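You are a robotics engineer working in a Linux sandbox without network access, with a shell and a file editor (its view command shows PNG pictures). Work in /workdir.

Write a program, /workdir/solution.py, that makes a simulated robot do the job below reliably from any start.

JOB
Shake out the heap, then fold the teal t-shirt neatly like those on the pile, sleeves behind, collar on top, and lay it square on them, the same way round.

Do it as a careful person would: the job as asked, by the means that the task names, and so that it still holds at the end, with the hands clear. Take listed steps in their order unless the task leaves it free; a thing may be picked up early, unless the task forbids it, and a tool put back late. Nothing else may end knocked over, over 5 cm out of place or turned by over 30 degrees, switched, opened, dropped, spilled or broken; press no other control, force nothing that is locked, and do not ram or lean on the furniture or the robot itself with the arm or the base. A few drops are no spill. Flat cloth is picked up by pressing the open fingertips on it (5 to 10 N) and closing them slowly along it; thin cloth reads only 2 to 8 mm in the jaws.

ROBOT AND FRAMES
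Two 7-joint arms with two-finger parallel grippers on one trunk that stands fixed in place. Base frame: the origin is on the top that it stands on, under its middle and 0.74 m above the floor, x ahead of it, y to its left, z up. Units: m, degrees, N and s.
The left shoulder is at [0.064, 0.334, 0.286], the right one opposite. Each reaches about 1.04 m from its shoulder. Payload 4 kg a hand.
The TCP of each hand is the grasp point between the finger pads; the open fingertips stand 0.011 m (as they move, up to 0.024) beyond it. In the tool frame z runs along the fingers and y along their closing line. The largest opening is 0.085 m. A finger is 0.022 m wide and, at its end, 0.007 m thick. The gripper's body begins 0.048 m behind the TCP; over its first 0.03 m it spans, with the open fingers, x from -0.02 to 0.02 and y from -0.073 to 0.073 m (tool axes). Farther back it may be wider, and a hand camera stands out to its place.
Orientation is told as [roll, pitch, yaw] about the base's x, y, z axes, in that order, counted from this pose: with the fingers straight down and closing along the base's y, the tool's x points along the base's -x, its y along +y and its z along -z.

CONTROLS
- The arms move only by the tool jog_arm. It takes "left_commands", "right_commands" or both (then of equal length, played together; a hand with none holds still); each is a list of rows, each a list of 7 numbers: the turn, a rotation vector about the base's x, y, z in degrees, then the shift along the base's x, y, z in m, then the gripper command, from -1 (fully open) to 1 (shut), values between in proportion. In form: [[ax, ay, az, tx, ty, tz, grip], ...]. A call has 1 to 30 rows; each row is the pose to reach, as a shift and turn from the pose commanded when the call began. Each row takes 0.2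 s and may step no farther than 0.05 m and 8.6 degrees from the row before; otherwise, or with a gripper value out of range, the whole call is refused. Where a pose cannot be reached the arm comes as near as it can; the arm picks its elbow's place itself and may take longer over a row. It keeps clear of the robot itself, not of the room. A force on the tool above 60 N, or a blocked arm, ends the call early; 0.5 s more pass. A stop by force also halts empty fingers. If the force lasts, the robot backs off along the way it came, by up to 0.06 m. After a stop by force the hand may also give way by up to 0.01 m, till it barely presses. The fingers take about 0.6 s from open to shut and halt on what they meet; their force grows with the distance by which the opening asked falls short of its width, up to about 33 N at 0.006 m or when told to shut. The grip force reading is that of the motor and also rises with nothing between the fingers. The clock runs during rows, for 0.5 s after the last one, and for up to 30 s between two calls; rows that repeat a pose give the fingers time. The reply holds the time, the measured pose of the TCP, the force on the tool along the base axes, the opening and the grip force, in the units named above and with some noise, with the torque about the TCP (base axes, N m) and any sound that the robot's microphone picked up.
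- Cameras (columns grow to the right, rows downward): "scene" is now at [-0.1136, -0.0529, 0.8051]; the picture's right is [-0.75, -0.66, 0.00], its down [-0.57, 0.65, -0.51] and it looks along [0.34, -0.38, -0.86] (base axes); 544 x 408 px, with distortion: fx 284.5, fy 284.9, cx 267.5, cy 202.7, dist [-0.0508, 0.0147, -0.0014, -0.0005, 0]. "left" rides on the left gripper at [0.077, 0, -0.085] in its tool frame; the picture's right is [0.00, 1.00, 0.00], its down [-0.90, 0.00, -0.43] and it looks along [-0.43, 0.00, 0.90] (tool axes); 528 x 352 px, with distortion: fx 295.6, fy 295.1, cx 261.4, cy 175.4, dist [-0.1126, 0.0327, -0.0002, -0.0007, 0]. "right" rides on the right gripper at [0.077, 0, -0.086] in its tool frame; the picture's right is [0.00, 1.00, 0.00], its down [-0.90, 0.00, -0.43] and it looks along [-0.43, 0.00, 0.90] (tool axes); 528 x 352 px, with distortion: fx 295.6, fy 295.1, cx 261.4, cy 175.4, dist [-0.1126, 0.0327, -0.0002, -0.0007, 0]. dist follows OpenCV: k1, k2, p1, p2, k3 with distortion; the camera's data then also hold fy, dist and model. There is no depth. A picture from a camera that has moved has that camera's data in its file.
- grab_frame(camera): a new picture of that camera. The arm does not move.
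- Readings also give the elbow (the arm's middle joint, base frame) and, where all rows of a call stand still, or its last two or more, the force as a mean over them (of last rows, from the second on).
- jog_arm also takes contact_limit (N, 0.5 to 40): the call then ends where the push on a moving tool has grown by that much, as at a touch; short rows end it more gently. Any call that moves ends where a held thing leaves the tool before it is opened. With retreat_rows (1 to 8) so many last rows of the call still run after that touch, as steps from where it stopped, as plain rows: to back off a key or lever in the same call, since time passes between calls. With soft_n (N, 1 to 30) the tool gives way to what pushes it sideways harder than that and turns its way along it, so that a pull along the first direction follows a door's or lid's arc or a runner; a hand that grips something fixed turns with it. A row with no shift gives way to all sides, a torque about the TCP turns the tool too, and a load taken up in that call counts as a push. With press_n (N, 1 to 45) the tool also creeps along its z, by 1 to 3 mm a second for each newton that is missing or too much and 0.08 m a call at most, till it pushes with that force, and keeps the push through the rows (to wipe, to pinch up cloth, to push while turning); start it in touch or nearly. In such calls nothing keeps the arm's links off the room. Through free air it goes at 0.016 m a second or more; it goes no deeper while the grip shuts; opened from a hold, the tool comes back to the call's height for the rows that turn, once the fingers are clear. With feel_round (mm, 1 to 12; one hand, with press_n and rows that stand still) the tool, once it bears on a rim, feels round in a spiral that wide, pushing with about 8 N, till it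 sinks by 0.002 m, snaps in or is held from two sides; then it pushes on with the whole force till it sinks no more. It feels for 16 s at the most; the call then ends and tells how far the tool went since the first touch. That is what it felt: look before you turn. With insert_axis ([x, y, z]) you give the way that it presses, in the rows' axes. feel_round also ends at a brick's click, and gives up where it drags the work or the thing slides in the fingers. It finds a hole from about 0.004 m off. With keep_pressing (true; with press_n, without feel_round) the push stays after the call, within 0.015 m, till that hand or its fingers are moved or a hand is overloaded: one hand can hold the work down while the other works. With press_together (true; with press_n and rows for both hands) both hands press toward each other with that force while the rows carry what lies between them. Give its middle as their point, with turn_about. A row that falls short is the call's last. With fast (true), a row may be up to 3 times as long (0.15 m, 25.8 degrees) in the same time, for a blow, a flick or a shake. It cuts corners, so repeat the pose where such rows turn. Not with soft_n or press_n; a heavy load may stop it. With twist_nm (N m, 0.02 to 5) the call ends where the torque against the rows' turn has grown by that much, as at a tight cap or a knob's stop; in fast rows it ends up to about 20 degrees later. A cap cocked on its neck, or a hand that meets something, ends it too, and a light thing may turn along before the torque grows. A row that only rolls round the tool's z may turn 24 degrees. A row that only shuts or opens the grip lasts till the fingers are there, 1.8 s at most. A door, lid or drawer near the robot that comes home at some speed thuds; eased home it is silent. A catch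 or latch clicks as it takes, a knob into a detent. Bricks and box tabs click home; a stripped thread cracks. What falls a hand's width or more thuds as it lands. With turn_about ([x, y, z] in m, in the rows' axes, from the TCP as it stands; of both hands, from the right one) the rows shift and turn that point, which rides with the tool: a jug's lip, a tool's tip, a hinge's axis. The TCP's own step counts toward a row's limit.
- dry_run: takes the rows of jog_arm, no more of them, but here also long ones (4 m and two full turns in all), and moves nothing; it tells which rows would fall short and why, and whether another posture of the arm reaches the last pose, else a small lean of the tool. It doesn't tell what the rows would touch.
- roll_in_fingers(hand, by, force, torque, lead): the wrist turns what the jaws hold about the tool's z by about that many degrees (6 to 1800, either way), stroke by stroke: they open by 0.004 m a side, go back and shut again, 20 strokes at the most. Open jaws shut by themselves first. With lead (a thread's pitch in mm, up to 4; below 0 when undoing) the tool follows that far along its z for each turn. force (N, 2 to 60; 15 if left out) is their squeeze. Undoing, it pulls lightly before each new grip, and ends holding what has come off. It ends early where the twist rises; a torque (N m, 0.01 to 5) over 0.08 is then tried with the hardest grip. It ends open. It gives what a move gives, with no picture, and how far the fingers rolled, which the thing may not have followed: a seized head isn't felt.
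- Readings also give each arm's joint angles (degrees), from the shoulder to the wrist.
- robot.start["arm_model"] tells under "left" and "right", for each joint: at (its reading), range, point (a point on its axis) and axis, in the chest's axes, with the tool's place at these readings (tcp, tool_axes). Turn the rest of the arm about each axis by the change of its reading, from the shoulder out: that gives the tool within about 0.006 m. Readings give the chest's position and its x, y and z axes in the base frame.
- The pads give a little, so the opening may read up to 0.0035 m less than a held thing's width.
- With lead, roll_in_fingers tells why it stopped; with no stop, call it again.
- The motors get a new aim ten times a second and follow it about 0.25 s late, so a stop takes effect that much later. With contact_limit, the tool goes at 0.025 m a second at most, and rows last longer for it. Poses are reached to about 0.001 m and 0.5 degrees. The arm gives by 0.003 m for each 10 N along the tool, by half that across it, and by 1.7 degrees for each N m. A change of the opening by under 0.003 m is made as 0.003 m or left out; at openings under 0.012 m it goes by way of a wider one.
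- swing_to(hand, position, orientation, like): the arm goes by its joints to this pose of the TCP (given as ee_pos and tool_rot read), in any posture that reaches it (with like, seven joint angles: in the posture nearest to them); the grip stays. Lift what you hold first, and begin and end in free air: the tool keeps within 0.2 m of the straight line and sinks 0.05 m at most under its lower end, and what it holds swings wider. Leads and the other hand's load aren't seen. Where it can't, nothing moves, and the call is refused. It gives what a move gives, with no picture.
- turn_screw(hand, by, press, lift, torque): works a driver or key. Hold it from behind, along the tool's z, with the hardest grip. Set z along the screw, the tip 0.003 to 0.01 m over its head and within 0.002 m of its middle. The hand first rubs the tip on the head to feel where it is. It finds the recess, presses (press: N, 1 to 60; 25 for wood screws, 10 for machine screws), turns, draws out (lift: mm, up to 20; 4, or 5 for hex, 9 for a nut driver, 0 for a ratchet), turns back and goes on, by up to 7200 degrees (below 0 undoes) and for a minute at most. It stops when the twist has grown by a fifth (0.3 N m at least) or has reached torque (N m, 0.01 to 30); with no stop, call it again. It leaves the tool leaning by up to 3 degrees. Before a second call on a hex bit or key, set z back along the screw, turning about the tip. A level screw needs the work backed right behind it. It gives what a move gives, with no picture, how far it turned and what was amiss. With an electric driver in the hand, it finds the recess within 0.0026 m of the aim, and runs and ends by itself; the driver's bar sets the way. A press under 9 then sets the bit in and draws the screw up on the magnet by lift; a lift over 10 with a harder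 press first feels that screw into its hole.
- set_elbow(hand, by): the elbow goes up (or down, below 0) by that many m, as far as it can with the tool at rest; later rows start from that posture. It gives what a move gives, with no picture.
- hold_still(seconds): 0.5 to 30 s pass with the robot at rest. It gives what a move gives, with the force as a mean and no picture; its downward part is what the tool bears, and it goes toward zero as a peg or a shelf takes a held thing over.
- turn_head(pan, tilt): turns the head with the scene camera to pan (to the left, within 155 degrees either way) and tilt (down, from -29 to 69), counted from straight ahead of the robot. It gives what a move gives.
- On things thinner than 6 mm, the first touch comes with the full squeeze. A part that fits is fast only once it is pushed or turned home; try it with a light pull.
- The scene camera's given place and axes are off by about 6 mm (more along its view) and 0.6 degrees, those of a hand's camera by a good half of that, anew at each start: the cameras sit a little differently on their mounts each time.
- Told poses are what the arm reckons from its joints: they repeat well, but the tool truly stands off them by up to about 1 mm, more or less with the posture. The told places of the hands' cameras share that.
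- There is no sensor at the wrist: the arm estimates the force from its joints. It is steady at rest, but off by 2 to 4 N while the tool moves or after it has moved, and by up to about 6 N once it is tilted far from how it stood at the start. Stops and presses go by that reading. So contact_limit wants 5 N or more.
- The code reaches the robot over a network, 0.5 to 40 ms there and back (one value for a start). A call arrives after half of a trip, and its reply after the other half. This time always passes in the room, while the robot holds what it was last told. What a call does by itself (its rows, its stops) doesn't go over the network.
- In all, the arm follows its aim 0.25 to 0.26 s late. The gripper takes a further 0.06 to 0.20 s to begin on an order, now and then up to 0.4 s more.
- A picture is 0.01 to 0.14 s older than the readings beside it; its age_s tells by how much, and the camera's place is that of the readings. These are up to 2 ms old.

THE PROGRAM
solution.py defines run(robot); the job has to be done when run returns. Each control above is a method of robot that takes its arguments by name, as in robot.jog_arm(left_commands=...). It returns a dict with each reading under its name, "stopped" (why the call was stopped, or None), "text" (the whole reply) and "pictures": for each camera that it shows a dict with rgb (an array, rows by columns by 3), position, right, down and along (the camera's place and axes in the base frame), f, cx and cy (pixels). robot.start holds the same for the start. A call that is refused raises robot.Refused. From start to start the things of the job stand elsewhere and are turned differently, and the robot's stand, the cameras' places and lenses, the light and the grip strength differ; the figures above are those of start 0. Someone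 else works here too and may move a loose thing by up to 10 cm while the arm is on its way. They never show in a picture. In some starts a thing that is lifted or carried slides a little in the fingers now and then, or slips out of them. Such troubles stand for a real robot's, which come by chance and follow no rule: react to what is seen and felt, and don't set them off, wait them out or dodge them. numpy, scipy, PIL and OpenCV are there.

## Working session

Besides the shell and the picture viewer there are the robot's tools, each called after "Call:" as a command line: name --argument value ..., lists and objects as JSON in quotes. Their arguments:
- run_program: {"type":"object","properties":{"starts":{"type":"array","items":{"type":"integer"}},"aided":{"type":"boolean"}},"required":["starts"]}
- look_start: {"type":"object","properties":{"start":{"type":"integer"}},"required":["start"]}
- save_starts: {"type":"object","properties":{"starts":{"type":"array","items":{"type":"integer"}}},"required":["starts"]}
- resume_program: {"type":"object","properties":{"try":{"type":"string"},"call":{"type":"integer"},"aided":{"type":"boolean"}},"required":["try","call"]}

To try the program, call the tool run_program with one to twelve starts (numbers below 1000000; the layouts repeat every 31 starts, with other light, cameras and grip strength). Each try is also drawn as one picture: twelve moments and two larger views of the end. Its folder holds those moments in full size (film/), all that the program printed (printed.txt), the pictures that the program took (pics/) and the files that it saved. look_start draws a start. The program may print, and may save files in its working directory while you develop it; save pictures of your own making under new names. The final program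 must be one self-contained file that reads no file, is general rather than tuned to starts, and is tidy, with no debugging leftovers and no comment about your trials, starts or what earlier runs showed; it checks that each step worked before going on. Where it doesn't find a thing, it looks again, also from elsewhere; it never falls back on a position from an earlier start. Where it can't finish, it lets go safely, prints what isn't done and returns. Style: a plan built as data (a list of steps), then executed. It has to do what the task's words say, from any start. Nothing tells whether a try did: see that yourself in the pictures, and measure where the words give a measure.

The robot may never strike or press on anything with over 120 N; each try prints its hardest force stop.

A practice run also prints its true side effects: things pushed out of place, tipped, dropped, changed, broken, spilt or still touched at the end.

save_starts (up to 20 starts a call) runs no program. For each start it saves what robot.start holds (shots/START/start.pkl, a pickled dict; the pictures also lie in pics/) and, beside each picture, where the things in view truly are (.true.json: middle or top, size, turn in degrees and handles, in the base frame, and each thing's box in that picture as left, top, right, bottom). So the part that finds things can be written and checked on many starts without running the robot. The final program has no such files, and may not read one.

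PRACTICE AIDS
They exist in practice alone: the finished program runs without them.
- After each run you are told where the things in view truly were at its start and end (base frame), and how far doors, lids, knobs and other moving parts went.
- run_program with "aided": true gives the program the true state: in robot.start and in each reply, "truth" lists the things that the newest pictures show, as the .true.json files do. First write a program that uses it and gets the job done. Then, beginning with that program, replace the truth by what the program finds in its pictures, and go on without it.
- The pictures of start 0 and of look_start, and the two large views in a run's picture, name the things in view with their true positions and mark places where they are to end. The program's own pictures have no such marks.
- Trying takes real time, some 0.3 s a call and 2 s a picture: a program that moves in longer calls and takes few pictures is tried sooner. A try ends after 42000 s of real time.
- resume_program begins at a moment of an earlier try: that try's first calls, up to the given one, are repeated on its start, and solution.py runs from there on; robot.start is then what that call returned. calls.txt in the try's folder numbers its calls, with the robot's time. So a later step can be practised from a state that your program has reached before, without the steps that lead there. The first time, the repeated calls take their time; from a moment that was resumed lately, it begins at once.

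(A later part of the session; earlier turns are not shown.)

```bash
cd /workdir; cat src/a_head.py src/b_arm.py
```

```text
"""Shake out a t-shirt, fold it like those on the pile and lay it on them.

Lengths are in metres and angles in degrees, in the robot's base frame.
"""
import itertools
from dataclasses import dataclass, field, replace
from functools import cached_property

import cv2
import numpy as np
from scipy import ndimage
from scipy.spatial.transform import Rotation

HANDS = ('left', 'right')
UP = np.array([0.0, 0.0, 1.0])


class Trouble(Exception):
    """A step didn't work; `then` names the step to go on with."""

    def __init__(self, why, then=None):
        super().__init__(why)
        self.then = then


# ---------------------------------------------------------------- geometry

def norm(v):
    return np.linalg.norm(v, axis=-1)


def unit(v):
    return v / np.maximum(norm(v), 1e-9)[..., None]


def heading(angle):
    return np.stack([np.cos(np.radians(angle)), np.sin(np.radians(angle))], -1)


def bearing(v):
    return np.degrees(np.arctan2(v[..., 1], v[..., 0]))


def wrap(angle):
    return (angle + 180) % 360 - 180


def lifted(xy, z):
    """Points of the table plane, given a height."""
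    xy = np.asarray(xy, float)
    return np.concatenate([xy, np.broadcast_to(z, xy.shape[:-1])[..., None]], -1)


@dataclass
class Frame:
    """Axes on the table: s runs along the angle, t to the left of it."""
    origin: np.ndarray
    angle: float

    def at(self, s, t=0.0):
        s, t = np.asarray(s)[..., None], np.asarray(t)[..., None]
        return self.origin + s * heading(self.angle) + t * heading(self.angle + 90)

    def of(self, xy):
        d = xy - self.origin
        return (d * heading(self.angle)).sum(-1), (d * heading(self.angle + 90)).sum(-1)


@dataclass
class Box(Frame):
    """A rectangle about its origin, with the height of its top."""
    length: float
    width: float
    top: float = 0.0

    def outside(self, xy):
        """How far points lie outside the edges; below 0 inside."""
        s, t = self.of(xy)
        return np.maximum(np.abs(s) - self.length / 2, np.abs(t) - self.width / 2)


# ---------------------------------------------------------------- arm model
# A pose is [x, y, z, yaw, lean x, lean y]: the TCP, the side that the hand camera
# is on (the fingers close across it) and the angle by which the wrist leans over.

SHOULDER = {'left': np.array([0.06, 0.33, 0.286]), 'right': np.array([0.06, -0.33, 0.286])}
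UPPER_ARM, FOREARM, HAND_LENGTH = 0.421, 0.314, 0.3095
HAND_CAMERA = np.array([0.077, 0.0, -0.085])
HAND_CAMERA_AXES = np.array([[0, 1, 0], [-0.9, 0, -0.43], [-0.43, 0, 0.9]]).T
HAND_BALLS = np.array([                     # x, y, z in the tool frame, and radius
    [0, 0.018, 0, 0.014], [0, -0.018, 0, 0.014], [0, 0.036, -0.058, 0.026],
    [0, -0.036, -0.058, 0.026], [0.083, 0, -0.097, 0.032], [0, 0, -0.11, 0.045],
    [0, 0, -0.175, 0.047], [0, 0, -0.24, 0.047], [0, 0, -0.31, 0.052]])
ALONG_FOREARM, ALONG_UPPER_ARM = np.arange(1, 5)[:, None] / 4, np.arange(1, 6)[:, None] / 5
ARM_RADII = np.r_[HAND_BALLS[:, 3], np.full(9, 0.053)]
POSTS = np.array([[0, 0, 0.057], [0.06, 0.33, 0.048], [0.06, -0.33, 0.048]])    # x, y, radius
BODY_BALLS = np.array(
    [[0, 0, z, 0.058] for z in (0.02, 0.07, 0.12)]
    + [[-0.27 * (z - 0.14), 0, z, 0.04] for z in np.arange(0.19, 0.85, 0.08)]
    + [[x, y, z, r] for x, y, r in POSTS[1:] for z in (0.03, 0.09, 0.15, 0.21)])

LEANS = {
    'fixed': np.zeros((1, 2)),
    'pinch': np.arange(-30, 31, 6)[:, None] * np.array([1.0, 0.0]),     # both tips stay level
    'free': np.vstack([np.zeros((1, 2))] + [
        size * heading(np.arange(count) * 360 / count)
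        for size, count in ((11, 8), (22, 8), (35, 12), (50, 12))])}
TOO_HARD = 20.0


@dataclass
class Key:
    """A waypoint of one hand; `freedom` and `slack` tell how its lean and yaw may vary."""
    point: np.ndarray
    yaw: float
    gap: float = 0.0
    lean: np.ndarray = field(default_factory=lambda: np.zeros(2))
    freedom: str = 'free'
    slack: float = 0.0
    step: float = 0.045


def tool_axes(pose):
    """The tool's axes, as the columns of a matrix."""
    c, s = np.moveaxis(heading(pose[..., 3]), -1, 0)
    o = np.zeros_like(c)
    upright = np.stack([c, s, o, s, -c, o, o, o, o - 1], -1).reshape(c.shape + (3, 3))
    tilt = np.radians(np.stack([-pose[..., 5], pose[..., 4], o], -1)).reshape(-1, 3)
    return Rotation.from_rotvec(tilt).as_matrix().reshape(upright.shape) @ upright


def ramp(value, easy, limit):
    """A cost that starts at `easy`, is 1 at `limit` and rises steeply beyond it."""
    v = np.maximum((value - easy) / (limit - easy), 0)
    return np.minimum(v, 1) ** 2 + 3 * TOO_HARD * np.maximum(v - 1, 0)


def gap_between(balls, radii, others, other_radii):
    """The least distance between two sets of balls."""
    square = ((balls ** 2).sum(-1)[..., None] + (others ** 2).sum(-1)[..., None, :]
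              - 2 * balls @ np.swapaxes(others, -1, -2))
    return (np.sqrt(np.maximum(square, 0)) - radii[:, None] - other_radii).min((-1, -2))


class Arm:
    """One arm, elbow up, at an array of poses."""

    def __init__(self, hand, pose):
        axes, shoulder = tool_axes(pose), SHOULDER[hand]
        wrist = pose[..., :3] - HAND_LENGTH * axes[..., 2]
        self.span = norm(wrist - shoulder)
        self.radius = norm((wrist - shoulder)[..., :2])
        out = unit(wrist - shoulder)
        d = np.clip(self.span, 0.12, UPPER_ARM + FOREARM - 1e-3)[..., None]
        foot = (UPPER_ARM ** 2 - FOREARM ** 2 + d * d) / (2 * d)
        rise = np.sqrt(np.maximum(UPPER_ARM ** 2 - foot ** 2, 0))
        self.elbow = shoulder + foot * out + rise * unit(UP - out * out[..., 2:])
        along = (unit(wrist - self.elbow) * axes[..., 2]).sum(-1)
        self.bend = np.degrees(np.arccos(np.clip(along, -1, 1)))
        side = np.cross(UP, out)
        self.twist = np.degrees(np.arctan2((side * axes[..., 0]).sum(-1),
                                           -(side * axes[..., 1]).sum(-1)))
        self.shoulder, self.wrist, self.fingers = shoulder, wrist, axes[..., 2]
        wrist, elbow = wrist[..., None, :], self.elbow[..., None, :]
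        self.balls = np.concatenate([
            pose[..., None, :3] + HAND_BALLS[:, :3] @ np.swapaxes(axes, -1, -2),
            wrist + ALONG_FOREARM * (elbow - wrist),
            elbow + ALONG_UPPER_ARM * (shoulder - elbow)], -2)

    def joints(self):
        """The joint angles, from the shoulder to the wrist, but for a lean to the side."""
        mirror, way = np.sign(self.shoulder[1]), bearing(self.wrist - self.shoulder)
        links = np.array([self.elbow - self.shoulder, self.wrist - self.elbow, self.fingers])
        tilts = np.degrees(np.arctan2(links[:, :2] @ heading(way), links[:, 2]))
        shoulder, elbow, wrist = wrap(np.diff(tilts, prepend=0))
        return [-mirror * way, shoulder, 0, elbow, 0, wrist, -mirror * self.twist]

    def strain(self, pile=None):
        """The cost of nearing a joint's end, the robot's body, the table or the pile."""
        body = gap_between(self.balls[..., :-1, :], ARM_RADII[:-1],
                           BODY_BALLS[:, :3], BODY_BALLS[:, 3])
        own = norm(self.balls[..., :7, :] - self.shoulder) - ARM_RADII[:7] - 0.07
        low, radii = self.balls[..., 2:6, :], ARM_RADII[2:6]
        ground = low[..., 2] - radii
        if pile is not None:
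            ground = np.minimum(ground, np.maximum(ground - pile.top,
                                                   pile.outside(low[..., :2]) - radii))
        return (ramp(self.span, 0.30, 0.262) + ramp(self.span, 0.66, 0.715)
                + ramp(self.bend, 100, 113)
                + ramp(np.abs(self.twist), 115, 152) + ramp(self.radius, 0.25, 0.15)
                + ramp(body, 0.04, 0.012) + ramp(own.min(-1), 0.08, 0.03)
                + ramp(ground.min(-1), 0.025, 0.006))

    def crowding(self, balls):
        """The cost of nearing the other arm."""
        return ramp(gap_between(self.balls, ARM_RADII, balls, ARM_RADII), 0.06, 0.018)


class Choices:
    """The poses that one hand may take at each of its keys."""

    def __init__(self, hand, keys, turn, skew, pile):
        count = len(LEANS['free'])
        self.poses = np.zeros((len(keys), count, 6))
        extras = np.zeros((len(keys), count))
        for poses, extra, key in zip(self.poses, extras, keys):
            leans = np.resize(LEANS[key.freedom], (count, 2))
            yaw = key.yaw + skew * key.slack
            poses[:, :4] = *key.point, yaw + turn
            poses[:, 4:] = Frame(key.lean, yaw).at(*leans.T)
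            extra[:] = ((norm(leans) / (20 if key.freedom == 'pinch' else 50)) ** 2
                        + (skew * key.slack / 50) ** 2)
        self.arm = Arm(hand, self.poses)
        self.cost = self.arm.strain(pile) + extras + ramp(norm(self.poses[..., 4:]), 55, 72)
        before, after = self.poses[:-1, :, None], self.poses[1:, None, :]
        room = 15 + 250 * norm(after[..., :3] - before[..., :3])
        wanted = np.diff([key.lean for key in keys], axis=0)[:, None, None]
        jump = np.abs(self.arm.twist[1:, None, :] - self.arm.twist[:-1, :, None]) > 180
        self.change = ((norm(after[..., 4:] - before[..., 4:] - wanted) / room) ** 2
                       + 5 * TOO_HARD * jump)

    def best(self, other=None):
        """The cheapest chain of poses: its cost, the poses and the arm's balls."""
        cost = self.cost if other is None else self.cost + self.arm.crowding(other[:, None])
        total, back = cost[0], []
        for change, here in zip(self.change, cost[1:]):
            back.append((total[:, None] + change).argmin(0))
            total = (total[:, None] + change).min(0) + here
        chain = [total.argmin()]
        for step in reversed(back):
            chain.insert(0, step[chain[0]])
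        index = np.arange(len(chain)), chain
        return total.min(), self.poses[index], self.arm.balls[index]


@dataclass
class Route:
    """Keys of one or both hands, played together, and the poses chosen for them."""
    keys: dict
    poses: dict
    cost: float


def solve(keys, pile=None, turns=(0, 180)):
    """Choose each hand's camera side and leans so that the arms stay at ease and apart."""
    options = []
    for hand in keys:
        skews = (-1, -0.5, 0, 0.5, 1) if any(key.slack for key in keys[hand]) else (0,)
        choices = [Choices(hand, keys[hand], turn, skew, pile) for turn in turns for skew in skews]
        options.append([(choice, choice.best()) for choice in choices])
    best = Route(keys, {}, np.inf)
    for pick in sorted(itertools.product(*options), key=lambda p: sum(a[0] for _, a in p))[:16]:
        chains = [alone for _, alone in pick]
        cost = sum(chain[0] for chain in chains)
        if cost >= best.cost:
            break
        if len(pick) == 2:
            for i in (0, 1, 0):
                chains[i] = pick[i][0].best(chains[1 - i][2])
            cost = chains[0][0] + pick[1][0].best(chains[0][2])[0]
        if cost < best.cost:
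            best = Route(keys, {hand: chain[1] for hand, chain in zip(keys, chains)}, cost)
    return best


def solve_either(tracks, pile=None):
    """Solve one or two tracks of keys, giving each to the hand that suits it best."""
    return min((solve(dict(zip(hands, tracks)), pile)
                for hands in itertools.permutations(HANDS, len(tracks))), key=lambda r: r.cost)
```

```bash
cd /workdir; cat src/c_robot.py
```

```text
# ---------------------------------------------------------------- moving the robot

FULL_GAP = 0.085
HOVER = 0.17                # the least height at which an arm swings
PRESS, FIRM_GRIP, EMPTY_GAP = 7.0, 12.0, 0.0008


def grip_command(gap):
    return float(np.clip(1 - 2 * gap / FULL_GAP, -1, 1))


def other_hand(hand):
    return HANDS[1 - HANDS.index(hand)]


def stride(a, b, step, turn):
    """How many rows it takes from one pose to the next."""
    return max(norm(b[:3] - a[:3]) / step, norm(b[3:6] - a[3:6]) / turn)


def shaded(eye, points, balls, radii):
    """Which points some balls hide from an eye."""
    rays, offsets = unit(points - eye[..., None, :]), balls - eye[..., None, :]
    along = rays @ np.swapaxes(offsets, -1, -2)
    miss = (offsets ** 2).sum(-1)[..., None, :] - along ** 2
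    return ((along > 0.15) & (miss < radii ** 2)).any(-1)


def view_poses(hand, points):
    """Poses from which a hand's camera looks down on some points, and their costs."""
    middle = (points.min(0) + points.max(0)) / 2
    home = unit(SHOULDER[hand][:2] - middle)
    yaw, height, shift = (v.ravel() for v in np.meshgrid(
        np.arange(0, 360, 20), (0.38, 0.44, 0.5, 0.56), (-0.07, 0, 0.07, 0.15, 0.25)))
    eye = lifted(middle + shift[:, None] * home, height)
    lean = np.degrees(np.arctan2(shift, height))[:, None] * home - 18 * heading(yaw)
    poses = np.c_[eye, yaw, lean]
    axes = tool_axes(poses)
    poses[:, :3] -= axes @ HAND_CAMERA
    local = (lifted(points, 0.0) - eye[:, None]) @ axes @ HAND_CAMERA_AXES
    x, y = np.moveaxis(local[..., :2] / np.maximum(local[..., 2:], 1e-3), -1, 0)
    arm = Arm(hand, poses)
    hidden = ((np.abs(x) > 0.86) | (np.abs(y) > 0.56) | behind_fingers(x, y)
              | shaded(eye, lifted(points, 0.0), arm.balls, ARM_RADII))
    return poses, arm.strain() + 25 * hidden.mean(-1) + 7 * height + (shift / 0.09) ** 2


class Rig:
    """The robot, moved by poses and routes."""

    def __init__(self, robot):
        self.robot, self.state, self.pile = robot, dict(robot.start), None
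        self.gap = {hand: self.state[hand + '_width'] for hand in HANDS}

    def call(self, name, **arguments):
        try:
            reply = getattr(self.robot, name)(**arguments)
        except self.robot.Refused as refusal:
            raise Trouble(f'the robot refused a move ({refusal})') from refusal
        self.state.update(reply)
        return reply

    def axes(self, hand):
        turn = Rotation.from_euler('xyz', self.state[hand + '_tool_rot'], degrees=True)
        return turn.as_matrix() * [-1, 1, -1]

    def pose(self, hand):
        axes = self.axes(hand)
        lean = np.degrees(np.arccos(np.clip(-axes[2, 2], -1, 1))) * unit(-axes[:2, 2])
        pose = np.r_[self.state[hand + '_ee_pos'], 0, lean]
        x, y, _ = axes[:, 0] @ tool_axes(pose)
        pose[3] = -np.degrees(np.arctan2(y, x))
        return pose

    def holds(self, hand):
        return self.gap[hand] == 0 and self.state[hand + '_width'] > EMPTY_GAP

    def play(self, rows, **options):
        """Play rows of pose and gap for one or both hands; tells why it stopped, if it did."""
        count = len(next(iter(rows.values())))
        for part in np.array_split(np.arange(count), -(-count // 30)):
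            commands = {}
            for hand, track in rows.items():
                turn = Rotation.from_matrix(tool_axes(track[part]) @ self.axes(hand).T)
                commands[hand + '_commands'] = np.c_[
                    turn.as_rotvec(degrees=True), track[part, :3] - self.state[hand + '_ee_pos'],
                    [grip_command(gap) for gap in track[part, 6]]].tolist()
                self.gap[hand] = track[part[-1], 6]
            stopped = self.call('jog_arm', **commands, **options)['stopped']
            if stopped:
                return stopped
        return None

    def arrive(self, rows, **options):
        stopped = self.play(rows, **options)
        if stopped:
            raise Trouble(f'a move was stopped ({stopped})')
        for hand, track in rows.items():
            if norm(track[-1, :3] - self.state[hand + '_ee_pos']) > 0.02:
                raise Trouble(f'the {hand} hand fell short')

    def rows(self, route, first=0, last=None):
        """Rows from where the hands are through some keys of a route."""
        rows = {hand: [] for hand in route.keys}
        now = {hand: self.pose(hand) for hand in route.keys}
        for hand, pose in now.items():
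            yaw = route.poses[hand][first, 3]
            pose[3] = yaw + wrap(pose[3] - yaw)
        for i in range(len(next(iter(route.keys.values()))))[first:last]:
            count = 1 + int(max(stride(now[hand], route.poses[hand][i], keys[i].step,
                                       155 * keys[i].step) for hand, keys in route.keys.items()))
            for hand, keys in route.keys.items():
                way = np.linspace(now[hand], route.poses[hand][i], count + 1)[1:]
                rows[hand] += [np.r_[pose, keys[i].gap] for pose in way]
                now[hand] = way[-1]
        return {hand: np.array(track) for hand, track in rows.items()}

    def follow(self, route, first=0, last=None, **options):
        self.arrive(self.rows(route, first, last), **options)

    def rests(self, hand):
        """Poses at which an idle hand may wait, the present one first."""
        centre = SHOULDER[hand][:2]
        return np.array([self.pose(hand)] + [[*(centre + 0.38 * heading(way)), 0.27, way, 0, 0]
                                             for way in np.sign(centre[1]) * np.array([0, 30, 60, 90])])

    def rest_beside(self, hand, balls, extra=0.0):
        """The nearest rest that keeps a hand clear of the other arm's balls along a route."""
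        rests = self.rests(hand)
        room = gap_between(Arm(hand, rests[:, None]).balls, ARM_RADII, balls, ARM_RADII).min(-1)
        cost = ramp(room, 0.14, 0.06) + ramp(rests[:, 2], 0.12, 0.09) + extra
        return rests[np.argmin(cost + 0.1 * np.arange(len(rests)))]

    def elbow_drift(self, hand):
        return norm(Arm(hand, self.pose(hand)).elbow - self.state[hand + '_elbow'])

    def raise_elbows(self):
        """Undo the sideways drift that the elbows pick up as the wrists turn."""
        for hand in HANDS:
            if self.elbow_drift(hand) > 0.14:
                self.call('set_elbow', hand=hand, by=0.2)

    def swing(self, hand, pose):
        """Take an empty hand to a pose by its joints, elbow up; tells whether the way was free."""
        if np.allclose(pose[:3], self.pose(hand)[:3], atol=0.003) and self.elbow_drift(hand) < 0.1:
            if np.allclose(tool_axes(pose), self.axes(hand), atol=0.02):
                return True
        turn = Rotation.from_matrix(tool_axes(pose) * [-1, 1, -1])
        try:
            self.call('swing_to', hand=hand, position=pose[:3].tolist(),
                      orientation=turn.as_euler('xyz', degrees=True).tolist(),
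                      like=np.array(Arm(hand, pose).joints()).tolist())
        except Trouble:
            return False
        return norm(pose[:3] - self.state[hand + '_ee_pos']) < 0.02

    def travel(self, goals):
        """Take the empty hands to their goals in turn, by way of their rests if they would meet."""
        def crowded(hand):
            idle = other_hand(hand)
            return Arm(hand, goals[hand]).crowding(Arm(idle, self.pose(idle)).balls)
        for aside in ((), HANDS[:1], HANDS[1:], HANDS):
            for hand in aside:
                self.swing(hand, self.rests(hand)[2])
            first, second = sorted(HANDS, key=crowded)
            if self.swing(first, goals[first]):
                if self.swing(second, goals[second]):
                    return
            elif self.swing(second, goals[second]) and self.swing(first, goals[first]):
                return
        raise Trouble("the arms are in each other's way")

    def approach(self, route):
        """Go to a route's first keys; a hand with no part in it waits out of the way."""
        if route.cost > 4 * TOO_HARD:
            raise Trouble('the cloth lies where the hands cannot get at it')
        goals = {hand: poses[0] for hand, poses in route.poses.items()}
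        for hand in set(HANDS) - set(goals):
            busy = other_hand(hand)
            goals[hand] = self.rest_beside(hand, Arm(busy, route.poses[busy]).balls)
        self.travel(goals)

    def work_fingers(self, hands, gaps, rise=0.0, **options):
        rows = [[0, 0, 0, 0, 0, rise, grip_command(gap)] for gap in gaps]
        self.call('jog_arm', **{hand + '_commands': rows for hand in hands}, **options)
        self.gap.update({hand: gaps[-1] for hand in hands})

    def pinch(self, route, firm=True):
        """Come down from a route's first keys, press the fingertips on the cloth and close."""
        hands = list(route.keys)
        self.follow(route, 1, 2)
        self.work_fingers(hands, [self.gap[hands[0]]] * 3 + [0.0], press_n=PRESS)
        weak = [hand for hand in hands if firm and self.state[hand + '_gripper_force'] < FIRM_GRIP]
        if weak:
            self.work_fingers(weak, [0.0, 0.011, 0.0], rise=0.004)
        for hand in hands:
            if not self.holds(hand):
                raise Trouble(f'the {hand} hand caught no cloth')

    def picture(self, camera):
        """A picture at rest; a hand's fingers are first opened to its sides."""
        if camera in HANDS:
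            self.work_fingers([camera], [FULL_GAP])
        data = self.call('grab_frame', camera=camera)['pictures'][camera]
        balls = np.vstack([Arm(hand, self.pose(hand)).balls for hand in HANDS] + [BODY_BALLS[:, :3]])
        return Picture(data, balls, np.r_[ARM_RADII, ARM_RADII, BODY_BALLS[:, 3]], camera in HANDS)

    def stand_over(self, points, shun=None):
        """Bring the hand camera with the best view of some points above them; tells whose."""
        options = []
        for hand in HANDS:
            poses, cost = view_poses(hand, points)
            now = self.pose(hand)
            cost = cost + norm(poses[:, :3] - now[:3]) + 6 * (hand == shun)
            cost += np.abs(Arm(hand, poses).twist - Arm(hand, now).twist) / 300
            options.append((cost.min(), hand, poses[cost.argmin()]))
        _, hand, pose = min(options, key=lambda option: option[0])
        idle, eye = other_hand(hand), pose[:3] + tool_axes(pose) @ HAND_CAMERA
        hidden = shaded(eye, lifted(points, 0.0), Arm(idle, self.rests(idle)).balls, ARM_RADII + 0.03)
        rest = self.rest_beside(idle, Arm(hand, pose[None]).balls, 30 * hidden.mean(-1))
        self.travel({hand: pose, idle: rest})
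        return hand
```

```bash
cd /workdir; cat src/d_vision.py
```

```text
# ---------------------------------------------------------------- seeing

CLOTH_HEIGHT = 0.008        # of a lying edge, as seen from above


def behind_fingers(x, y):
    """Which rays of a hand camera may end on its open fingers."""
    return ((y > 0.10 + 0.6 * np.maximum(np.abs(x) - 0.49, 0))
            & (np.abs(x) > 0.28 + 0.45 * np.maximum(y - 0.28, 0)))


class Picture:
    """A camera's picture, and which of its pixels aren't covered by the robot."""

    def __init__(self, data, balls, radii, on_hand):
        self.data, self.position = data, np.array(data['position'])
        self.axes = np.array([data['right'], data['down'], data['along']]).T
        self.rgb = np.ascontiguousarray(data['rgb']).astype(np.float32)
        height, width = self.rgb.shape[:2]
        self.clear = np.zeros((height, width), np.float32)
        self.clear[2:-2, 2:-2] = 1
        depths = (balls - self.position) @ self.axes[:, 2]
        for pixel, depth, radius in zip(self.pixels(balls), depths, radii):
            if depth > 0.15 and pixel[0] > -9999:
                size = data['f'] * radius / depth
                cv2.circle(self.clear, (int(pixel[0]), int(pixel[1])), int(1.15 * size), 0, -1)
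        if on_hand:
            rows, columns = np.indices((height, width))
            self.clear[behind_fingers((columns - data['cx']) / data['f'],
                                      (rows - data['cy']) / data['f'])] = 0

    def pixels(self, points):
        data, local = self.data, (points - self.position) @ self.axes
        x, y = np.moveaxis(local[..., :2] / np.maximum(local[..., 2:], 1e-3), -1, 0)
        k1, k2, p1, p2, k3 = data.get('dist', np.zeros(5))
        r = x * x + y * y
        grown = 1 + r * (k1 + r * (k2 + r * k3))
        u = data['f'] * (x * grown + 2 * p1 * x * y + p2 * (r + 2 * x * x)) + data['cx']
        v = data.get('fy', data['f']) * (y * grown + p1 * (r + 2 * y * y) + 2 * p2 * x * y) + data['cy']
        return np.where((r < 2.2)[..., None], np.stack([u, v], -1), -9999).astype(np.float32)


class TopView:
    """A picture redrawn from above on a level plane, in a frame's rows (s) and columns (t)."""

    def __init__(self, picture, frame, height=CLOTH_HEIGHT, half=0.42, cell=0.002):
        self.picture, self.frame, self.height, self.cell = picture, frame, height, cell
        self.ticks = np.arange(-half, half, cell)
        self.xy = frame.at(self.ticks[:, None], self.ticks[None, :])
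        pixels = picture.pixels(lifted(self.xy, height))
        self.rgb = cv2.remap(picture.rgb, pixels, None, cv2.INTER_LINEAR)
        self.clear = cv2.remap(picture.clear, pixels, None, cv2.INTER_NEAREST) > 0
        self.inside = cv2.remap(np.ones_like(picture.clear), pixels, None, cv2.INTER_LINEAR) > 0.99
        red, green, blue = np.moveaxis(np.log(cv2.GaussianBlur(self.rgb, (0, 0), 0.8) + 6), -1, 0)
        self.green_over_red, self.green_over_blue = green - red, green - blue

    def morph(self, mask, operation, radius):
        size = 2 * max(1, round(radius / self.cell)) + 1
        disc = cv2.getStructuringElement(cv2.MORPH_ELLIPSE, (size, size))
        return cv2.morphologyEx(mask.astype(np.uint8), operation, disc) > 0

    @cached_property
    def teal(self):
        """Cells of the shirts' colour, cut halfway between that and what lies around it."""
        cool = (self.green_over_red > 0.3) & (np.abs(self.green_over_blue) < 0.4) & self.inside
        core = self.morph(cool, cv2.MORPH_ERODE, 0.012)
        if not core.any():
            return core
        depth, hue = np.median(self.green_over_red[core]), np.median(self.green_over_blue[core])
        near = np.abs(self.green_over_blue - hue) < 0.3
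        teal = (self.green_over_red > max(0.4 * depth, 0.2)) & near & self.inside
        return self.morph(teal, cv2.MORPH_OPEN, 0.004)

    @cached_property
    def cloth(self):
        """Teal cells, the print's blue, purple, red and green ones, and all that they enclose."""
        over_red, over_blue = self.green_over_red, self.green_over_blue
        vivid = ((over_blue < -0.3) | (over_red < -0.45) & (over_blue < 0.2)
                 | (over_red > 0.6) & (over_blue > 0.25))
        vivid = self.morph(vivid & self.clear, cv2.MORPH_OPEN, 0.004)
        vivid &= self.morph(self.teal, cv2.MORPH_DILATE, 0.025)
        return ndimage.binary_fill_holes(self.morph(self.teal | vivid, cv2.MORPH_CLOSE, 0.004))

    @cached_property
    def printed(self):
        return self.morph(self.cloth & ~self.teal & self.clear, cv2.MORPH_OPEN, 0.008)

    def pieces(self, mask, least=0.002):
        """The connected parts of a mask that have some area, largest first."""
        labels, _ = ndimage.label(mask)
        areas = np.bincount(labels.ravel())[1:] * self.cell ** 2
        return [labels == i + 1 for i in np.argsort(-areas) if areas[i] > least]

    def garments(self):
        """The cloth, parted into the things that it makes up even if they touch; largest first."""
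        cores, count = ndimage.label(self.morph(self.cloth, cv2.MORPH_ERODE, 0.04))
        joined_up, _ = ndimage.label(self.cloth)
        nearest = cores[tuple(ndimage.distance_transform_edt(
            cores == 0, return_distances=False, return_indices=True))]
        parts = [(nearest == i) & np.isin(joined_up, joined_up[cores == i])
                 for i in range(1, count + 1)]
        return sorted(parts, key=lambda part: -part.sum())

    def area(self, mask):
        return mask.sum() * self.cell ** 2

    def places_at(self, height):
        """Where the rays through the cells meet another level."""
        eye = self.picture.position
        return eye[:2] + (self.xy - eye[:2]) * (eye[2] - height) / (eye[2] - self.height)

    def covered_by(self, box, margin):
        """The cells that a box stands on or hides."""
        return np.any([box.outside(self.places_at(z)) < margin
                       for z in (self.height, box.top / 2, box.top)], 0)

    def printed_anew(self, earlier):
        """The print, but for what an earlier view shows of it in the same place and colour."""
        places = self.places_at(earlier.height)
        same = earlier.sample(earlier.printed, places)
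        for now, then in ((self.green_over_red, earlier.green_over_red),
                          (self.green_over_blue, earlier.green_over_blue)):
            same &= np.abs(now - earlier.sample(then, places)) < 0.4
        same = self.morph(self.morph(same, cv2.MORPH_OPEN, 0.006), cv2.MORPH_DILATE, 0.01)
        return self.morph(self.printed & ~same, cv2.MORPH_OPEN, 0.006)

    def outline(self, mask):
        """The edge of a mask's largest part, anticlockwise, about a cell from point to point."""
        contours, _ = cv2.findContours(mask.astype(np.uint8), cv2.RETR_EXTERNAL, cv2.CHAIN_APPROX_NONE)
        columns, rows = max(contours, key=cv2.contourArea)[:, 0].T
        points = ndimage.gaussian_filter1d(self.xy[rows, columns], 1.2, axis=0, mode='wrap')
        x, y = points.T
        return points if (x * np.roll(y, -1) - y * np.roll(x, -1)).sum() > 0 else points[::-1]

    def sample(self, mask, xy):
        index = np.round((np.stack(self.frame.of(xy)) - self.ticks[0]) / self.cell).astype(int)
        return mask[tuple(np.clip(index, 0, len(self.ticks) - 1))]


@dataclass
class Corner:
    point: np.ndarray
    inward: np.ndarray
    angle: float


def corners(outline, reach=11):
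    """The outward corners of an outline."""
    before, after = (unit(np.roll(outline, shift, 0) - outline) for shift in (reach, -reach))
    angle = (bearing(before) - bearing(after)) % 360
    sharp = (angle == ndimage.minimum_filter1d(angle, 2 * reach, mode='wrap')) & (angle < 150)
    return [Corner(outline[i], unit(before[i] + after[i]), angle[i]) for i in np.flatnonzero(sharp)]


def fit_box(outline, angle, swing=10):
    """The rectangle round an outline, turned from the given angle till the sides run along it."""
    def crookedness(way):
        s, t = Frame(np.zeros(2), way).of(outline)
        total = 0.0
        for along, across in ((s, t), (t, s)):
            middle = np.abs(across - (across.max() + across.min()) / 2) < 0.38 * np.ptp(across)
            high = along > (along.max() + along.min()) / 2
            total += sum(((side - side.mean()) ** 2).sum()
                         for side in (along[middle & ~high], along[middle & high]) if len(side))
        return total
    frame = Frame(np.zeros(2), min(angle + np.arange(-swing, swing + 0.1, 0.5), key=crookedness))
    low, high = np.percentile(frame.of(outline), (0.5, 99.5), axis=1)
    return Box(frame.at(*(low + high) / 2), frame.angle, *(high - low))


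def table_edges(picture, angle):
    """The rectangle at this angle whose edges best part the wooden top from the floor."""
    view = TopView(picture, Frame(np.zeros(2), angle), 0.0, half=1.1, cell=0.005)
    red_less, blue_less = view.green_over_red, view.green_over_blue
    yellow = blue_less + 1.5 * red_less
    teal = view.morph((red_less > 0.45) & view.inside, cv2.MORPH_OPEN, 0.01)
    ring = (view.morph(teal, cv2.MORPH_DILATE, 0.05) & ~view.morph(teal, cv2.MORPH_DILATE, 0.015)
            & view.inside)
    wood = np.percentile(blue_less[ring], 80)
    wooden = (blue_less > wood - 0.22) & (red_less < 0.12) & view.inside
    beyond = view.inside & (red_less < 0.15)
    steps = {}
    for axis, sign in itertools.product((0, 1), (-1, 1)):
        def moved(image, cells):
            return np.roll(image, sign * cells, axis)
        step = (moved(yellow, 2) + moved(yellow, 3) - moved(yellow, -2) - moved(yellow, -3)) / 2
        step = np.clip(step, -0.12, 0.12) * (
            moved(wooden, 2) & moved(wooden, 3) & moved(beyond, -2) & moved(beyond, -3)
            & (moved(blue_less, -2) > wood / 3))
        steps[axis, sign] = step.T if axis else step
    cells, middle = np.argwhere(teal), len(view.ticks) // 2
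    cells = cells[np.abs(cells - np.median(cells, 0)).max(1) < 72]
    inner_low = np.minimum(np.percentile(cells, 3, axis=0), middle - 12).astype(int)
    inner_high = np.maximum(np.percentile(cells, 97, axis=0) - 4, middle + 12).astype(int)
    low, high, support = np.maximum(inner_low - 32, 0), inner_high + 16, np.zeros((2, 2))
    for axis in (0, 1) * 3:
        down, up = (steps[axis, sign][:, low[1 - axis]:high[1 - axis]].sum(1) for sign in (-1, 1))
        low[axis] = 5 + np.argmax(down[5:inner_low[axis]])
        high[axis] = inner_high[axis] + np.argmax(up[inner_high[axis]:-5])
        support[:, axis] = down[low[axis]], up[high[axis]]
    ends = view.ticks[np.array([low, high])]
    unseen = support.argmin()           # the far end of the table is out of sight
    ends.flat[unseen] = -0.27 if unseen < 2 else 0.27
    return (support.sum() - support.min(),
            Box(view.frame.at(*ends.mean(0)), angle, *(ends[1] - ends[0])))


def find_table(picture):
    def best(angles):
        return max((table_edges(picture, angle) for angle in angles), key=lambda pair: pair[0])[1]
    return best(best(np.arange(-44, 46, 2.0)).angle + np.arange(-1.5, 1.6, 0.5))


def farthest(values, places, place):
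    """The most of an outline's positive values at a place across it; NaN where it has a gap."""
    near = (np.abs(places - place) < 0.004) & (values > 0.03)
    return values[near].max() if near.any() else np.nan


def level_of(first, second, xy):
    """The height at which two pictures agree best about what lies at some places."""
    def mismatch(height):
        colours = [cv2.remap(picture.rgb, picture.pixels(lifted(xy[None], height)), None, cv2.INTER_LINEAR)[0]
                   for picture in (first, second)]
        hues = [colour / (colour.sum(-1, keepdims=True) + 1) for colour in colours]
        return (hues[0] - hues[1]).var(0).sum()
    return min(np.arange(0.0, 0.12, 0.001), key=mismatch)
```

```bash
cd /workdir; cat src/e_routes.py
```

```text
# ---------------------------------------------------------------- routes
# A flat shirt's frame has its origin at the neck, with s running to the hem.

SHIRT_LENGTH, BODY_HALF, SLEEVE_HALF = 0.43, 0.16, 0.195
SLEEVE_AT = 0.11                            # s of the sleeves' tips
HEM_HOLD, SLEEVE_HOLD = 0.305, 0.43         # between the hands, with the cloth taut
EASIEST = np.array([0.42, 0.0])             # the middle of what both hands reach
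PINCH_GAP = 0.045
TIP_HEIGHT = 0.03                           # of the TCP, with the fingertips just clear


class Tune:
    side_lean, side_rise, side_open, side_z, side_sweep = 30, 0.05, 0.022, 0.012, 0.03
    side_gap, side_inset, side_pull, tip_inset = 0.045, 0.017, 0.005, 0.022
    hem_gap, hem_inset, lay_lean = 0.045, 0.018, 0
    half_lean, half_rise, half_gap, half_inset, half_at = 20, 0.10, 0.045, 0.008, 0.205
    carry_inset, carry_gap, carry_lean, carry_two, carry_tilt = 0.005, 0.06, 40, False, 0


def ground(pile, xy, margin=0.0):
    return pile.top if np.min(pile.outside(xy)) < margin else 0.0


def fingertips(xy, yaw, gap):
    return Frame(xy, yaw).at(0.0, np.array([-1, 1]) * (gap / 2 + 0.004))


def on_one_level(pile, xy, inward, gap):
    """A pinch, moved along its closing line till it doesn't straddle the pile's edge."""
    for shift in sorted(np.arange(-0.01, 0.045, 0.005), key=abs):
        beside = pile.outside(fingertips(xy + shift * inward, bearing(inward) + 90, gap))
        if (beside > 0.016).all() or (beside < 0).all():
            return xy + shift * inward
    return xy


def pinch_keys(pile, xy, yaw, gap=PINCH_GAP, slack=0.0, thickness=0.0):
    low = ground(pile, fingertips(xy, yaw, gap), 0.012) + thickness + TIP_HEIGHT
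    return [Key(lifted(xy, z), yaw, gap, freedom='pinch', slack=slack)
            for z in (max(HOVER, low + 0.12), low)]


def release_keys(last, gap, away=(0.0, 0.0)):
    opened = replace(last, gap=gap)
    return [opened] + [replace(opened, point=last.point + lifted(away, z))
                       for z in (0.0, HOVER - TIP_HEIGHT)]


def hold_keys(holds, step=0.045):
    """Keys for both hands from rows of middle x, y, z, the way faced and the hands' distance."""
    keys = {hand: [] for hand in HANDS}
    for *middle, facing, distance in holds:
        for hand, side in zip(HANDS, (0.5, -0.5)):
            point = middle + lifted(side * distance * heading(facing + 90), 0.0)
            keys[hand].append(Key(point, facing + 90, step=step))
    return keys


def blend(start, goal):
    """Holds that lead from one to another in short strides, turning the short way."""
    change = np.array(goal, float) - start
    change[3] = wrap(change[3])
    count = int(max(norm(change[:3]) / 0.16, abs(change[3]) / 40)) + 1
    return [start + change * (i + 1) / count for i in range(count)]


def joined(*parts):
    return {hand: [key for part in parts for key in part[hand]] for hand in parts[0]}


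@dataclass
class Lay:
    """Laying a hanging shirt down along a frame, from where its low end first touches."""
    frame: Frame
    forward: bool       # whether the hands move the way that they face
    drop: float         # how far the shirt hangs down
    run: float          # how far the hands travel
    width: float        # between the hands
    narrowed: float     # the most of that at the end
    height: float       # at which they let go
    cost: float = 0.0

    def facing(self):
        return self.frame.angle + (0 if self.forward else 180)

    def lift_keys(self, grips, pile, gap, slack):
        """Pinch two points (the left hand's first) and raise the shirt by them till it hangs."""
        line = grips[0] - grips[1]
        raised = np.array([*np.mean(grips, 0), 0.15, bearing(line) - 90, norm(line)])
        hang = [*self.frame.at(0.13), self.drop + 0.045, self.facing(), norm(line)]
        pinches = {hand: pinch_keys(pile, xy, bearing(line), gap, slack)
                   for hand, xy in zip(HANDS, grips)}
        rising = {hand: [replace(track[0], slack=0.7 * slack)]
                  for hand, track in hold_keys([raised]).items()}
        return joined(pinches, rising, hold_keys(blend(raised, hang)))

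    def lay_keys(self, pile, near=0.0):
        facing = near + wrap(self.facing() - near)
        holds = [[*self.frame.at(0.0), self.drop + 0.04, facing, self.width]]
        for share in (0, 0.25, 0.5, 0.77, 1):
            height = (self.drop + 0.01) * (1 - share) + self.height * share ** 3
            width = self.width - max(self.width - self.narrowed, 0) * share ** 3
            holds.append([*self.frame.at(share * self.run), height, facing, width])
        keys = hold_keys(holds, step=0.04)
        for track in keys.values():
            for key in track:
                key.point[2] = max(key.point[2], ground(pile, key.point[:2], 0.03) + 0.035)
            ahead = heading(self.frame.angle) * (Tune.lay_lean > 0)
            track[-2].lean, track[-1].lean = 0.5 * Tune.lay_lean * ahead, Tune.lay_lean * ahead
            track += release_keys(track[-1], 0.03, 0.025 * ahead)
        return keys

    def route(self, grips, pile, gap, slack):
        """The whole way from the pinch to letting go, and how many of its keys are the lift."""
        lift = self.lift_keys(grips, pile, gap, slack)
        keys = joined(lift, self.lay_keys(pile, lift['left'][-1].yaw - 90))
        return solve(keys, pile), len(lift['left'])


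def fold_keys(pile, start, goal, gap, thickness, rise, lean, sweep):
    """Pinch an edge, carry it over in an arch and let it go with the wrist leaning ahead."""
    ahead = unit(goal - start)
    keys = pinch_keys(pile, start, bearing(ahead) + 90, gap)
    first, last = keys[-1].point[2], ground(pile, goal, 0.025) + thickness + TIP_HEIGHT
    for share, up in ((0.08, 0.45), (0.3, 0.88), (0.55, 1.0), (0.82, 0.62), (1, 0)):
        z = first + np.sqrt(share) * (last - first) + up * rise
        keys.append(Key(lifted(start + share * (goal - start), z), keys[0].yaw,
                        lean=share * lean * ahead, step=0.03))
    return keys + release_keys(keys[-1], Tune.side_open, sweep * ahead)


def side_tracks(flat, side, edges, creases, pile):
    """Fold a side onto the back by its sleeve and its hem corner, given as (s, distance out)."""
    tracks, gap = [], Tune.side_gap
    for (s, out), crease, slack, pull in zip(edges, creases, (0.016, -0.004), (-1, 1)):
        start = on_one_level(pile, flat.at(s, side * (out - Tune.side_inset)),
                             heading(flat.angle - 90 * side), gap)
        grip = side * flat.of(start)[1]
        goal = flat.at(s + pull * Tune.side_pull, side * (grip - 2 * (grip - gap / 2 - crease + slack)))
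        tracks.append(fold_keys(pile, start, goal, gap, Tune.side_z, Tune.side_rise,
                                Tune.side_lean, Tune.side_sweep))
    return tracks


def half_tracks(flat, hems, width, pile, drape=0.0):
    """Fold the hem half onto the collar half; `hems` tells s at its two corners."""
    tracks, gap = [], Tune.half_gap
    for hem, t in zip(hems, np.array([1, -1]) * (width / 2 - 0.022)):
        start = on_one_level(pile, flat.at(hem - Tune.half_inset, t), -heading(flat.angle), gap)
        grip = flat.of(start)[0]
        goal = flat.at(grip - 2 * (grip - gap / 2 - Tune.half_at - 0.008) - drape, t)
        tracks.append(fold_keys(pile, start, goal, gap, 0.022, Tune.half_rise, Tune.half_lean, 0.02))
    return tracks


def carry_tracks(folded, face_up, pile):
    """Lift the folded shirt by its fold and draw it over the pile, collar end first."""
    length, along = folded.length, heading(folded.angle)
    facing = folded.angle + (0 if face_up else 180)
    grip = folded.at(Tune.carry_inset - length / 2)
    base, top = ground(pile, grip, 0.01), length + pile.top + 0.07
    apart = 0.135 if Tune.carry_two else 0.0
    raised = np.array([*(grip + 0.7 * length * along), top, facing, apart])
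    holds = [np.array([*(grip + 0.15 * length * along), base + 0.45 * length, facing, apart]), raised]
    holds += blend(raised, [*pile.at(pile.length / 2 + 0.025), top, pile.angle, apart])
    end = Tune.carry_inset - pile.length / 2
    for s, z in ((pile.length / 2, length + 0.005), (0.0, 0.66 * length), (end + 0.03, 0.075), (end, 0.042)):
        holds.append([*pile.at(s), pile.top + z, holds[-1][3], apart])
    tracks = []
    for hand, side in zip(HANDS[:1 + Tune.carry_two], (0.5, -0.5)):
        keys = pinch_keys(pile, grip + side * apart * heading(facing + 90), facing + 90,
                          Tune.carry_gap, thickness=0.012)
        for key in keys:
            key.lean = -Tune.carry_tilt * along
        keys += [replace(key, step=0.03) for key in hold_keys(holds)[hand]]
        for key, share in zip(keys[-3:], (0.4, 0.8, 1)):
            key.lean = -share * Tune.carry_lean * heading(pile.angle)
        tracks.append(keys + release_keys(keys[-1], 0.025, -0.03 * heading(pile.angle)))
    return tracks


# ---------------------------------------------------------------- where to lay the shirt

def mirrored(points):
    return np.array([(s, side * t) for s, t in points for side in (1, -1)])


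NECK_AT = 0.035                             # from where the hands start to lay it
FLAT_EDGE = np.array([(0, 0.055), (0.04, 0.13), (0.11, 0.215), (0.17, 0.2), (0.22, 0.16),
                      (0.29, 0.16), (0.36, 0.16), (0.42, 0.16)]) + [NECK_AT, 0]
FLAT_GRIPS = mirrored([(0.06, 0.07), (0.11, 0.2), (0.4, 0.15), (0.4, 0.07)]) + [NECK_AT, 0]
SHAKEN_RUN, SHAKEN_END = 0.29, 0.34         # the hands' way, and their distance at its end
SHAKEN_EDGE = np.array([(0.0, 0.15), (0.04, 0.16), (0.12, 0.16), (0.2, 0.16), (SHAKEN_RUN, 0.17)])
SHAKEN_GRIPS = mirrored([(0.05, 0.13)])


class Places:
    """Frames all over the table, in rows that follow the pile, with what speaks against each."""

    def __init__(self, table, pile, edge, grips, forward, turn):
        ticks = np.arange(-45, 46) * 0.02
        origins = pile.at(ticks[:, None], ticks[None, :]).reshape(-1, 2)
        origins = origins[(table.outside(origins) < 0.02) & (origins[:, 0] > 0) & (norm(origins) < 0.8)]
        angles = wrap(pile.angle + np.arange(0, 360, 10))
        self.origins = np.repeat(origins, len(angles), 0)
        self.angles = np.tile(angles, len(origins))
        middle = Frame(self.origins, self.angles).at(edge[:, 0].mean())
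        askew = np.abs(wrap(self.angles + (0 if forward else 180) - 0.5 * bearing(middle)))
        keep = (askew < turn) & (table.outside(middle) < -0.1) & (middle[:, 0] > 0.1)
        self.origins, self.angles = self.origins[keep], self.angles[keep]
        self.cloth, held = self.points(mirrored(np.vstack([edge, edge[1::2] / [1, 3]]))), self.points(grips)
        reach = np.stack([norm(held - SHOULDER[hand][:2]) for hand in HANDS])
        s, t = Frame(self.origins[:, None], self.angles[:, None]).of(POSTS[:, :2])
        beside = np.max([np.abs(t) - np.interp(s, *edge.T), edge[0, 0] - s, s - edge[-1, 0]], 0)
        self.cost = ((askew[keep] / 70) ** 2 + (norm(middle[keep] - EASIEST) / 0.3) ** 2
                     + ramp(table.outside(self.cloth), -0.04, 0.04).sum(-1)
                     + 2 * ramp(beside - POSTS[:, 2], 0.05, -0.01).sum(-1)
                     + (ramp(reach, 0.3, 0.13) + ramp(reach, 0.55, 0.75)).min(0).sum(-1)
                     + 0.3 * ramp(reach, 0.6, 0.95).max(0).sum(-1)
                     + ramp(norm(held), 0.18, 0.09).sum(-1))

    def points(self, local):
        return Frame(self.origins[:, None], self.angles[:, None]).at(*local.T)

    def best(self, count, apart):
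        """Some of the cheapest frames that aren't much alike, with their costs."""
        cost, found = self.cost.copy(), []
        while len(found) < count and np.isfinite(cost).any():
            i = cost.argmin()
            found.append((Frame(self.origins[i], self.angles[i]), cost[i]))
            cost[(norm(self.origins - self.origins[i]) < apart)
                 & (np.abs(wrap(self.angles - self.angles[i])) < 15)] = np.inf
        return found


def cheapest(candidates, cost_of):
    """The candidate with the least sum of its given and its worked out cost."""
    best, least = None, np.inf
    for candidate, cost in candidates:
        if cost + 2.5 < least:
            cost += cost_of(candidate, least - cost)
            if cost < least:
                best, least = candidate, cost
    return best, least


def plan_flat_lay(table, pile, forward):
    """Where to fold: clear of the pile if there is room, else with the hem half square on it."""
    places = Places(table, pile, FLAT_EDGE, FLAT_GRIPS, forward, 85)
    nearest = pile.outside(places.cloth).min(-1)
    s, t = pile.of(places.points(np.array([[SHIRT_LENGTH, 0.0]]))[:, 0])
    on_pile = (6 + (wrap(places.angles - pile.angle) / 12) ** 2 + (t / 0.018) ** 2
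               + ((s - pile.length / 2 - 0.015) / 0.018) ** 2)
    places.cost += np.minimum(ramp(nearest, 0.06, 0.025), on_pile)

    def lay_at(frame):
        return Lay(frame, forward, SHIRT_LENGTH, SHIRT_LENGTH, HEM_HOLD, np.inf, 0.035)

    def effort(frame, enough):
        cost = solve(lay_at(frame).lay_keys(pile), pile).cost
        flat = Frame(frame.at(NECK_AT), frame.angle)
        for tracks in [half_tracks(flat, (0.41, 0.41), pile.width, pile)] + [
                side_tracks(flat, side, [(SLEEVE_AT, 0.21), (0.39, 0.155)], [pile.width / 2] * 2, pile)
                for side in (1, -1)]:
            if cost < enough:
                cost += 0.5 * solve_either(tracks, pile).cost
        return cost

    frame, cost = cheapest(places.best(8, 0.03), effort)
    return frame and replace(lay_at(frame), cost=cost)


def spreads(grips, front, flat_lays, pile, gap):
    """The ways to take a hem by two grips and lay the shirt face down, and their costs."""
    options, homes = [], np.array([SHOULDER[hand][:2] for hand in HANDS])
    for order in sorted((grips, grips[::-1]), key=lambda order: (norm(order - homes) ** 2).sum()):
        lay = flat_lays[bool(heading(bearing(order[0] - order[1]) - 90) @ front > 0)]
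        if lay and lay.cost < min([option[0] for option in options] + [4 * TOO_HARD]):
            route, count = lay.route(order, pile, gap, 20)
            options.append((route.cost + lay.cost, lay, route, count))
    return min(options, key=lambda option: option[0], default=(np.inf, None, None, 0))


def plan_shaken_lay(table, pile, flat_lays):
    """Where to lay the shaken shirt so that its hem can be taken, whichever side is up."""
    candidates = []
    for forward in (True, False):
        places = Places(table, pile, SHAKEN_EDGE, SHAKEN_GRIPS, forward, 110)
        hem = places.points(mirrored(SHAKEN_EDGE[1:2]))
        ends = places.points(mirrored([(SHAKEN_RUN, SHAKEN_END / 2)])[::1 if forward else -1])
        reach = norm(ends - np.array([SHOULDER[hand][:2] for hand in HANDS]))
        places.cost += (ramp(pile.outside(hem), 0.09, 0.03).sum(-1)
                        + ramp(table.outside(hem), -0.06, 0.0).sum(-1)
                        + 0.4 * (pile.outside(places.cloth) < 0.04).sum(-1)
                        + 2 * (ramp(reach, 0.3, 0.13) + ramp(reach, 0.6, 0.8)).sum(-1))
        candidates += [(Lay(frame, forward, 0.31, SHAKEN_RUN, SLEEVE_HOLD, SHAKEN_END, 0.06), cost)
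                       for frame, cost in places.best(14, 0.1)]
    least = min(lay.cost for lay in flat_lays.values() if lay)

    def effort(lay, enough):
        cost = solve(lay.lay_keys(pile), pile).cost
        for front in heading(lay.frame.angle + np.array([0, 180])):
            if cost < enough:
                cost += 0.5 * (spreads(lay.frame.at(*SHAKEN_GRIPS.T), front, flat_lays, pile,
                                       PINCH_GAP)[0] - least)
        return cost

    lay, cost = cheapest(sorted(candidates, key=lambda pair: pair[1]), effort)
    return lay and replace(lay, cost=cost)
```

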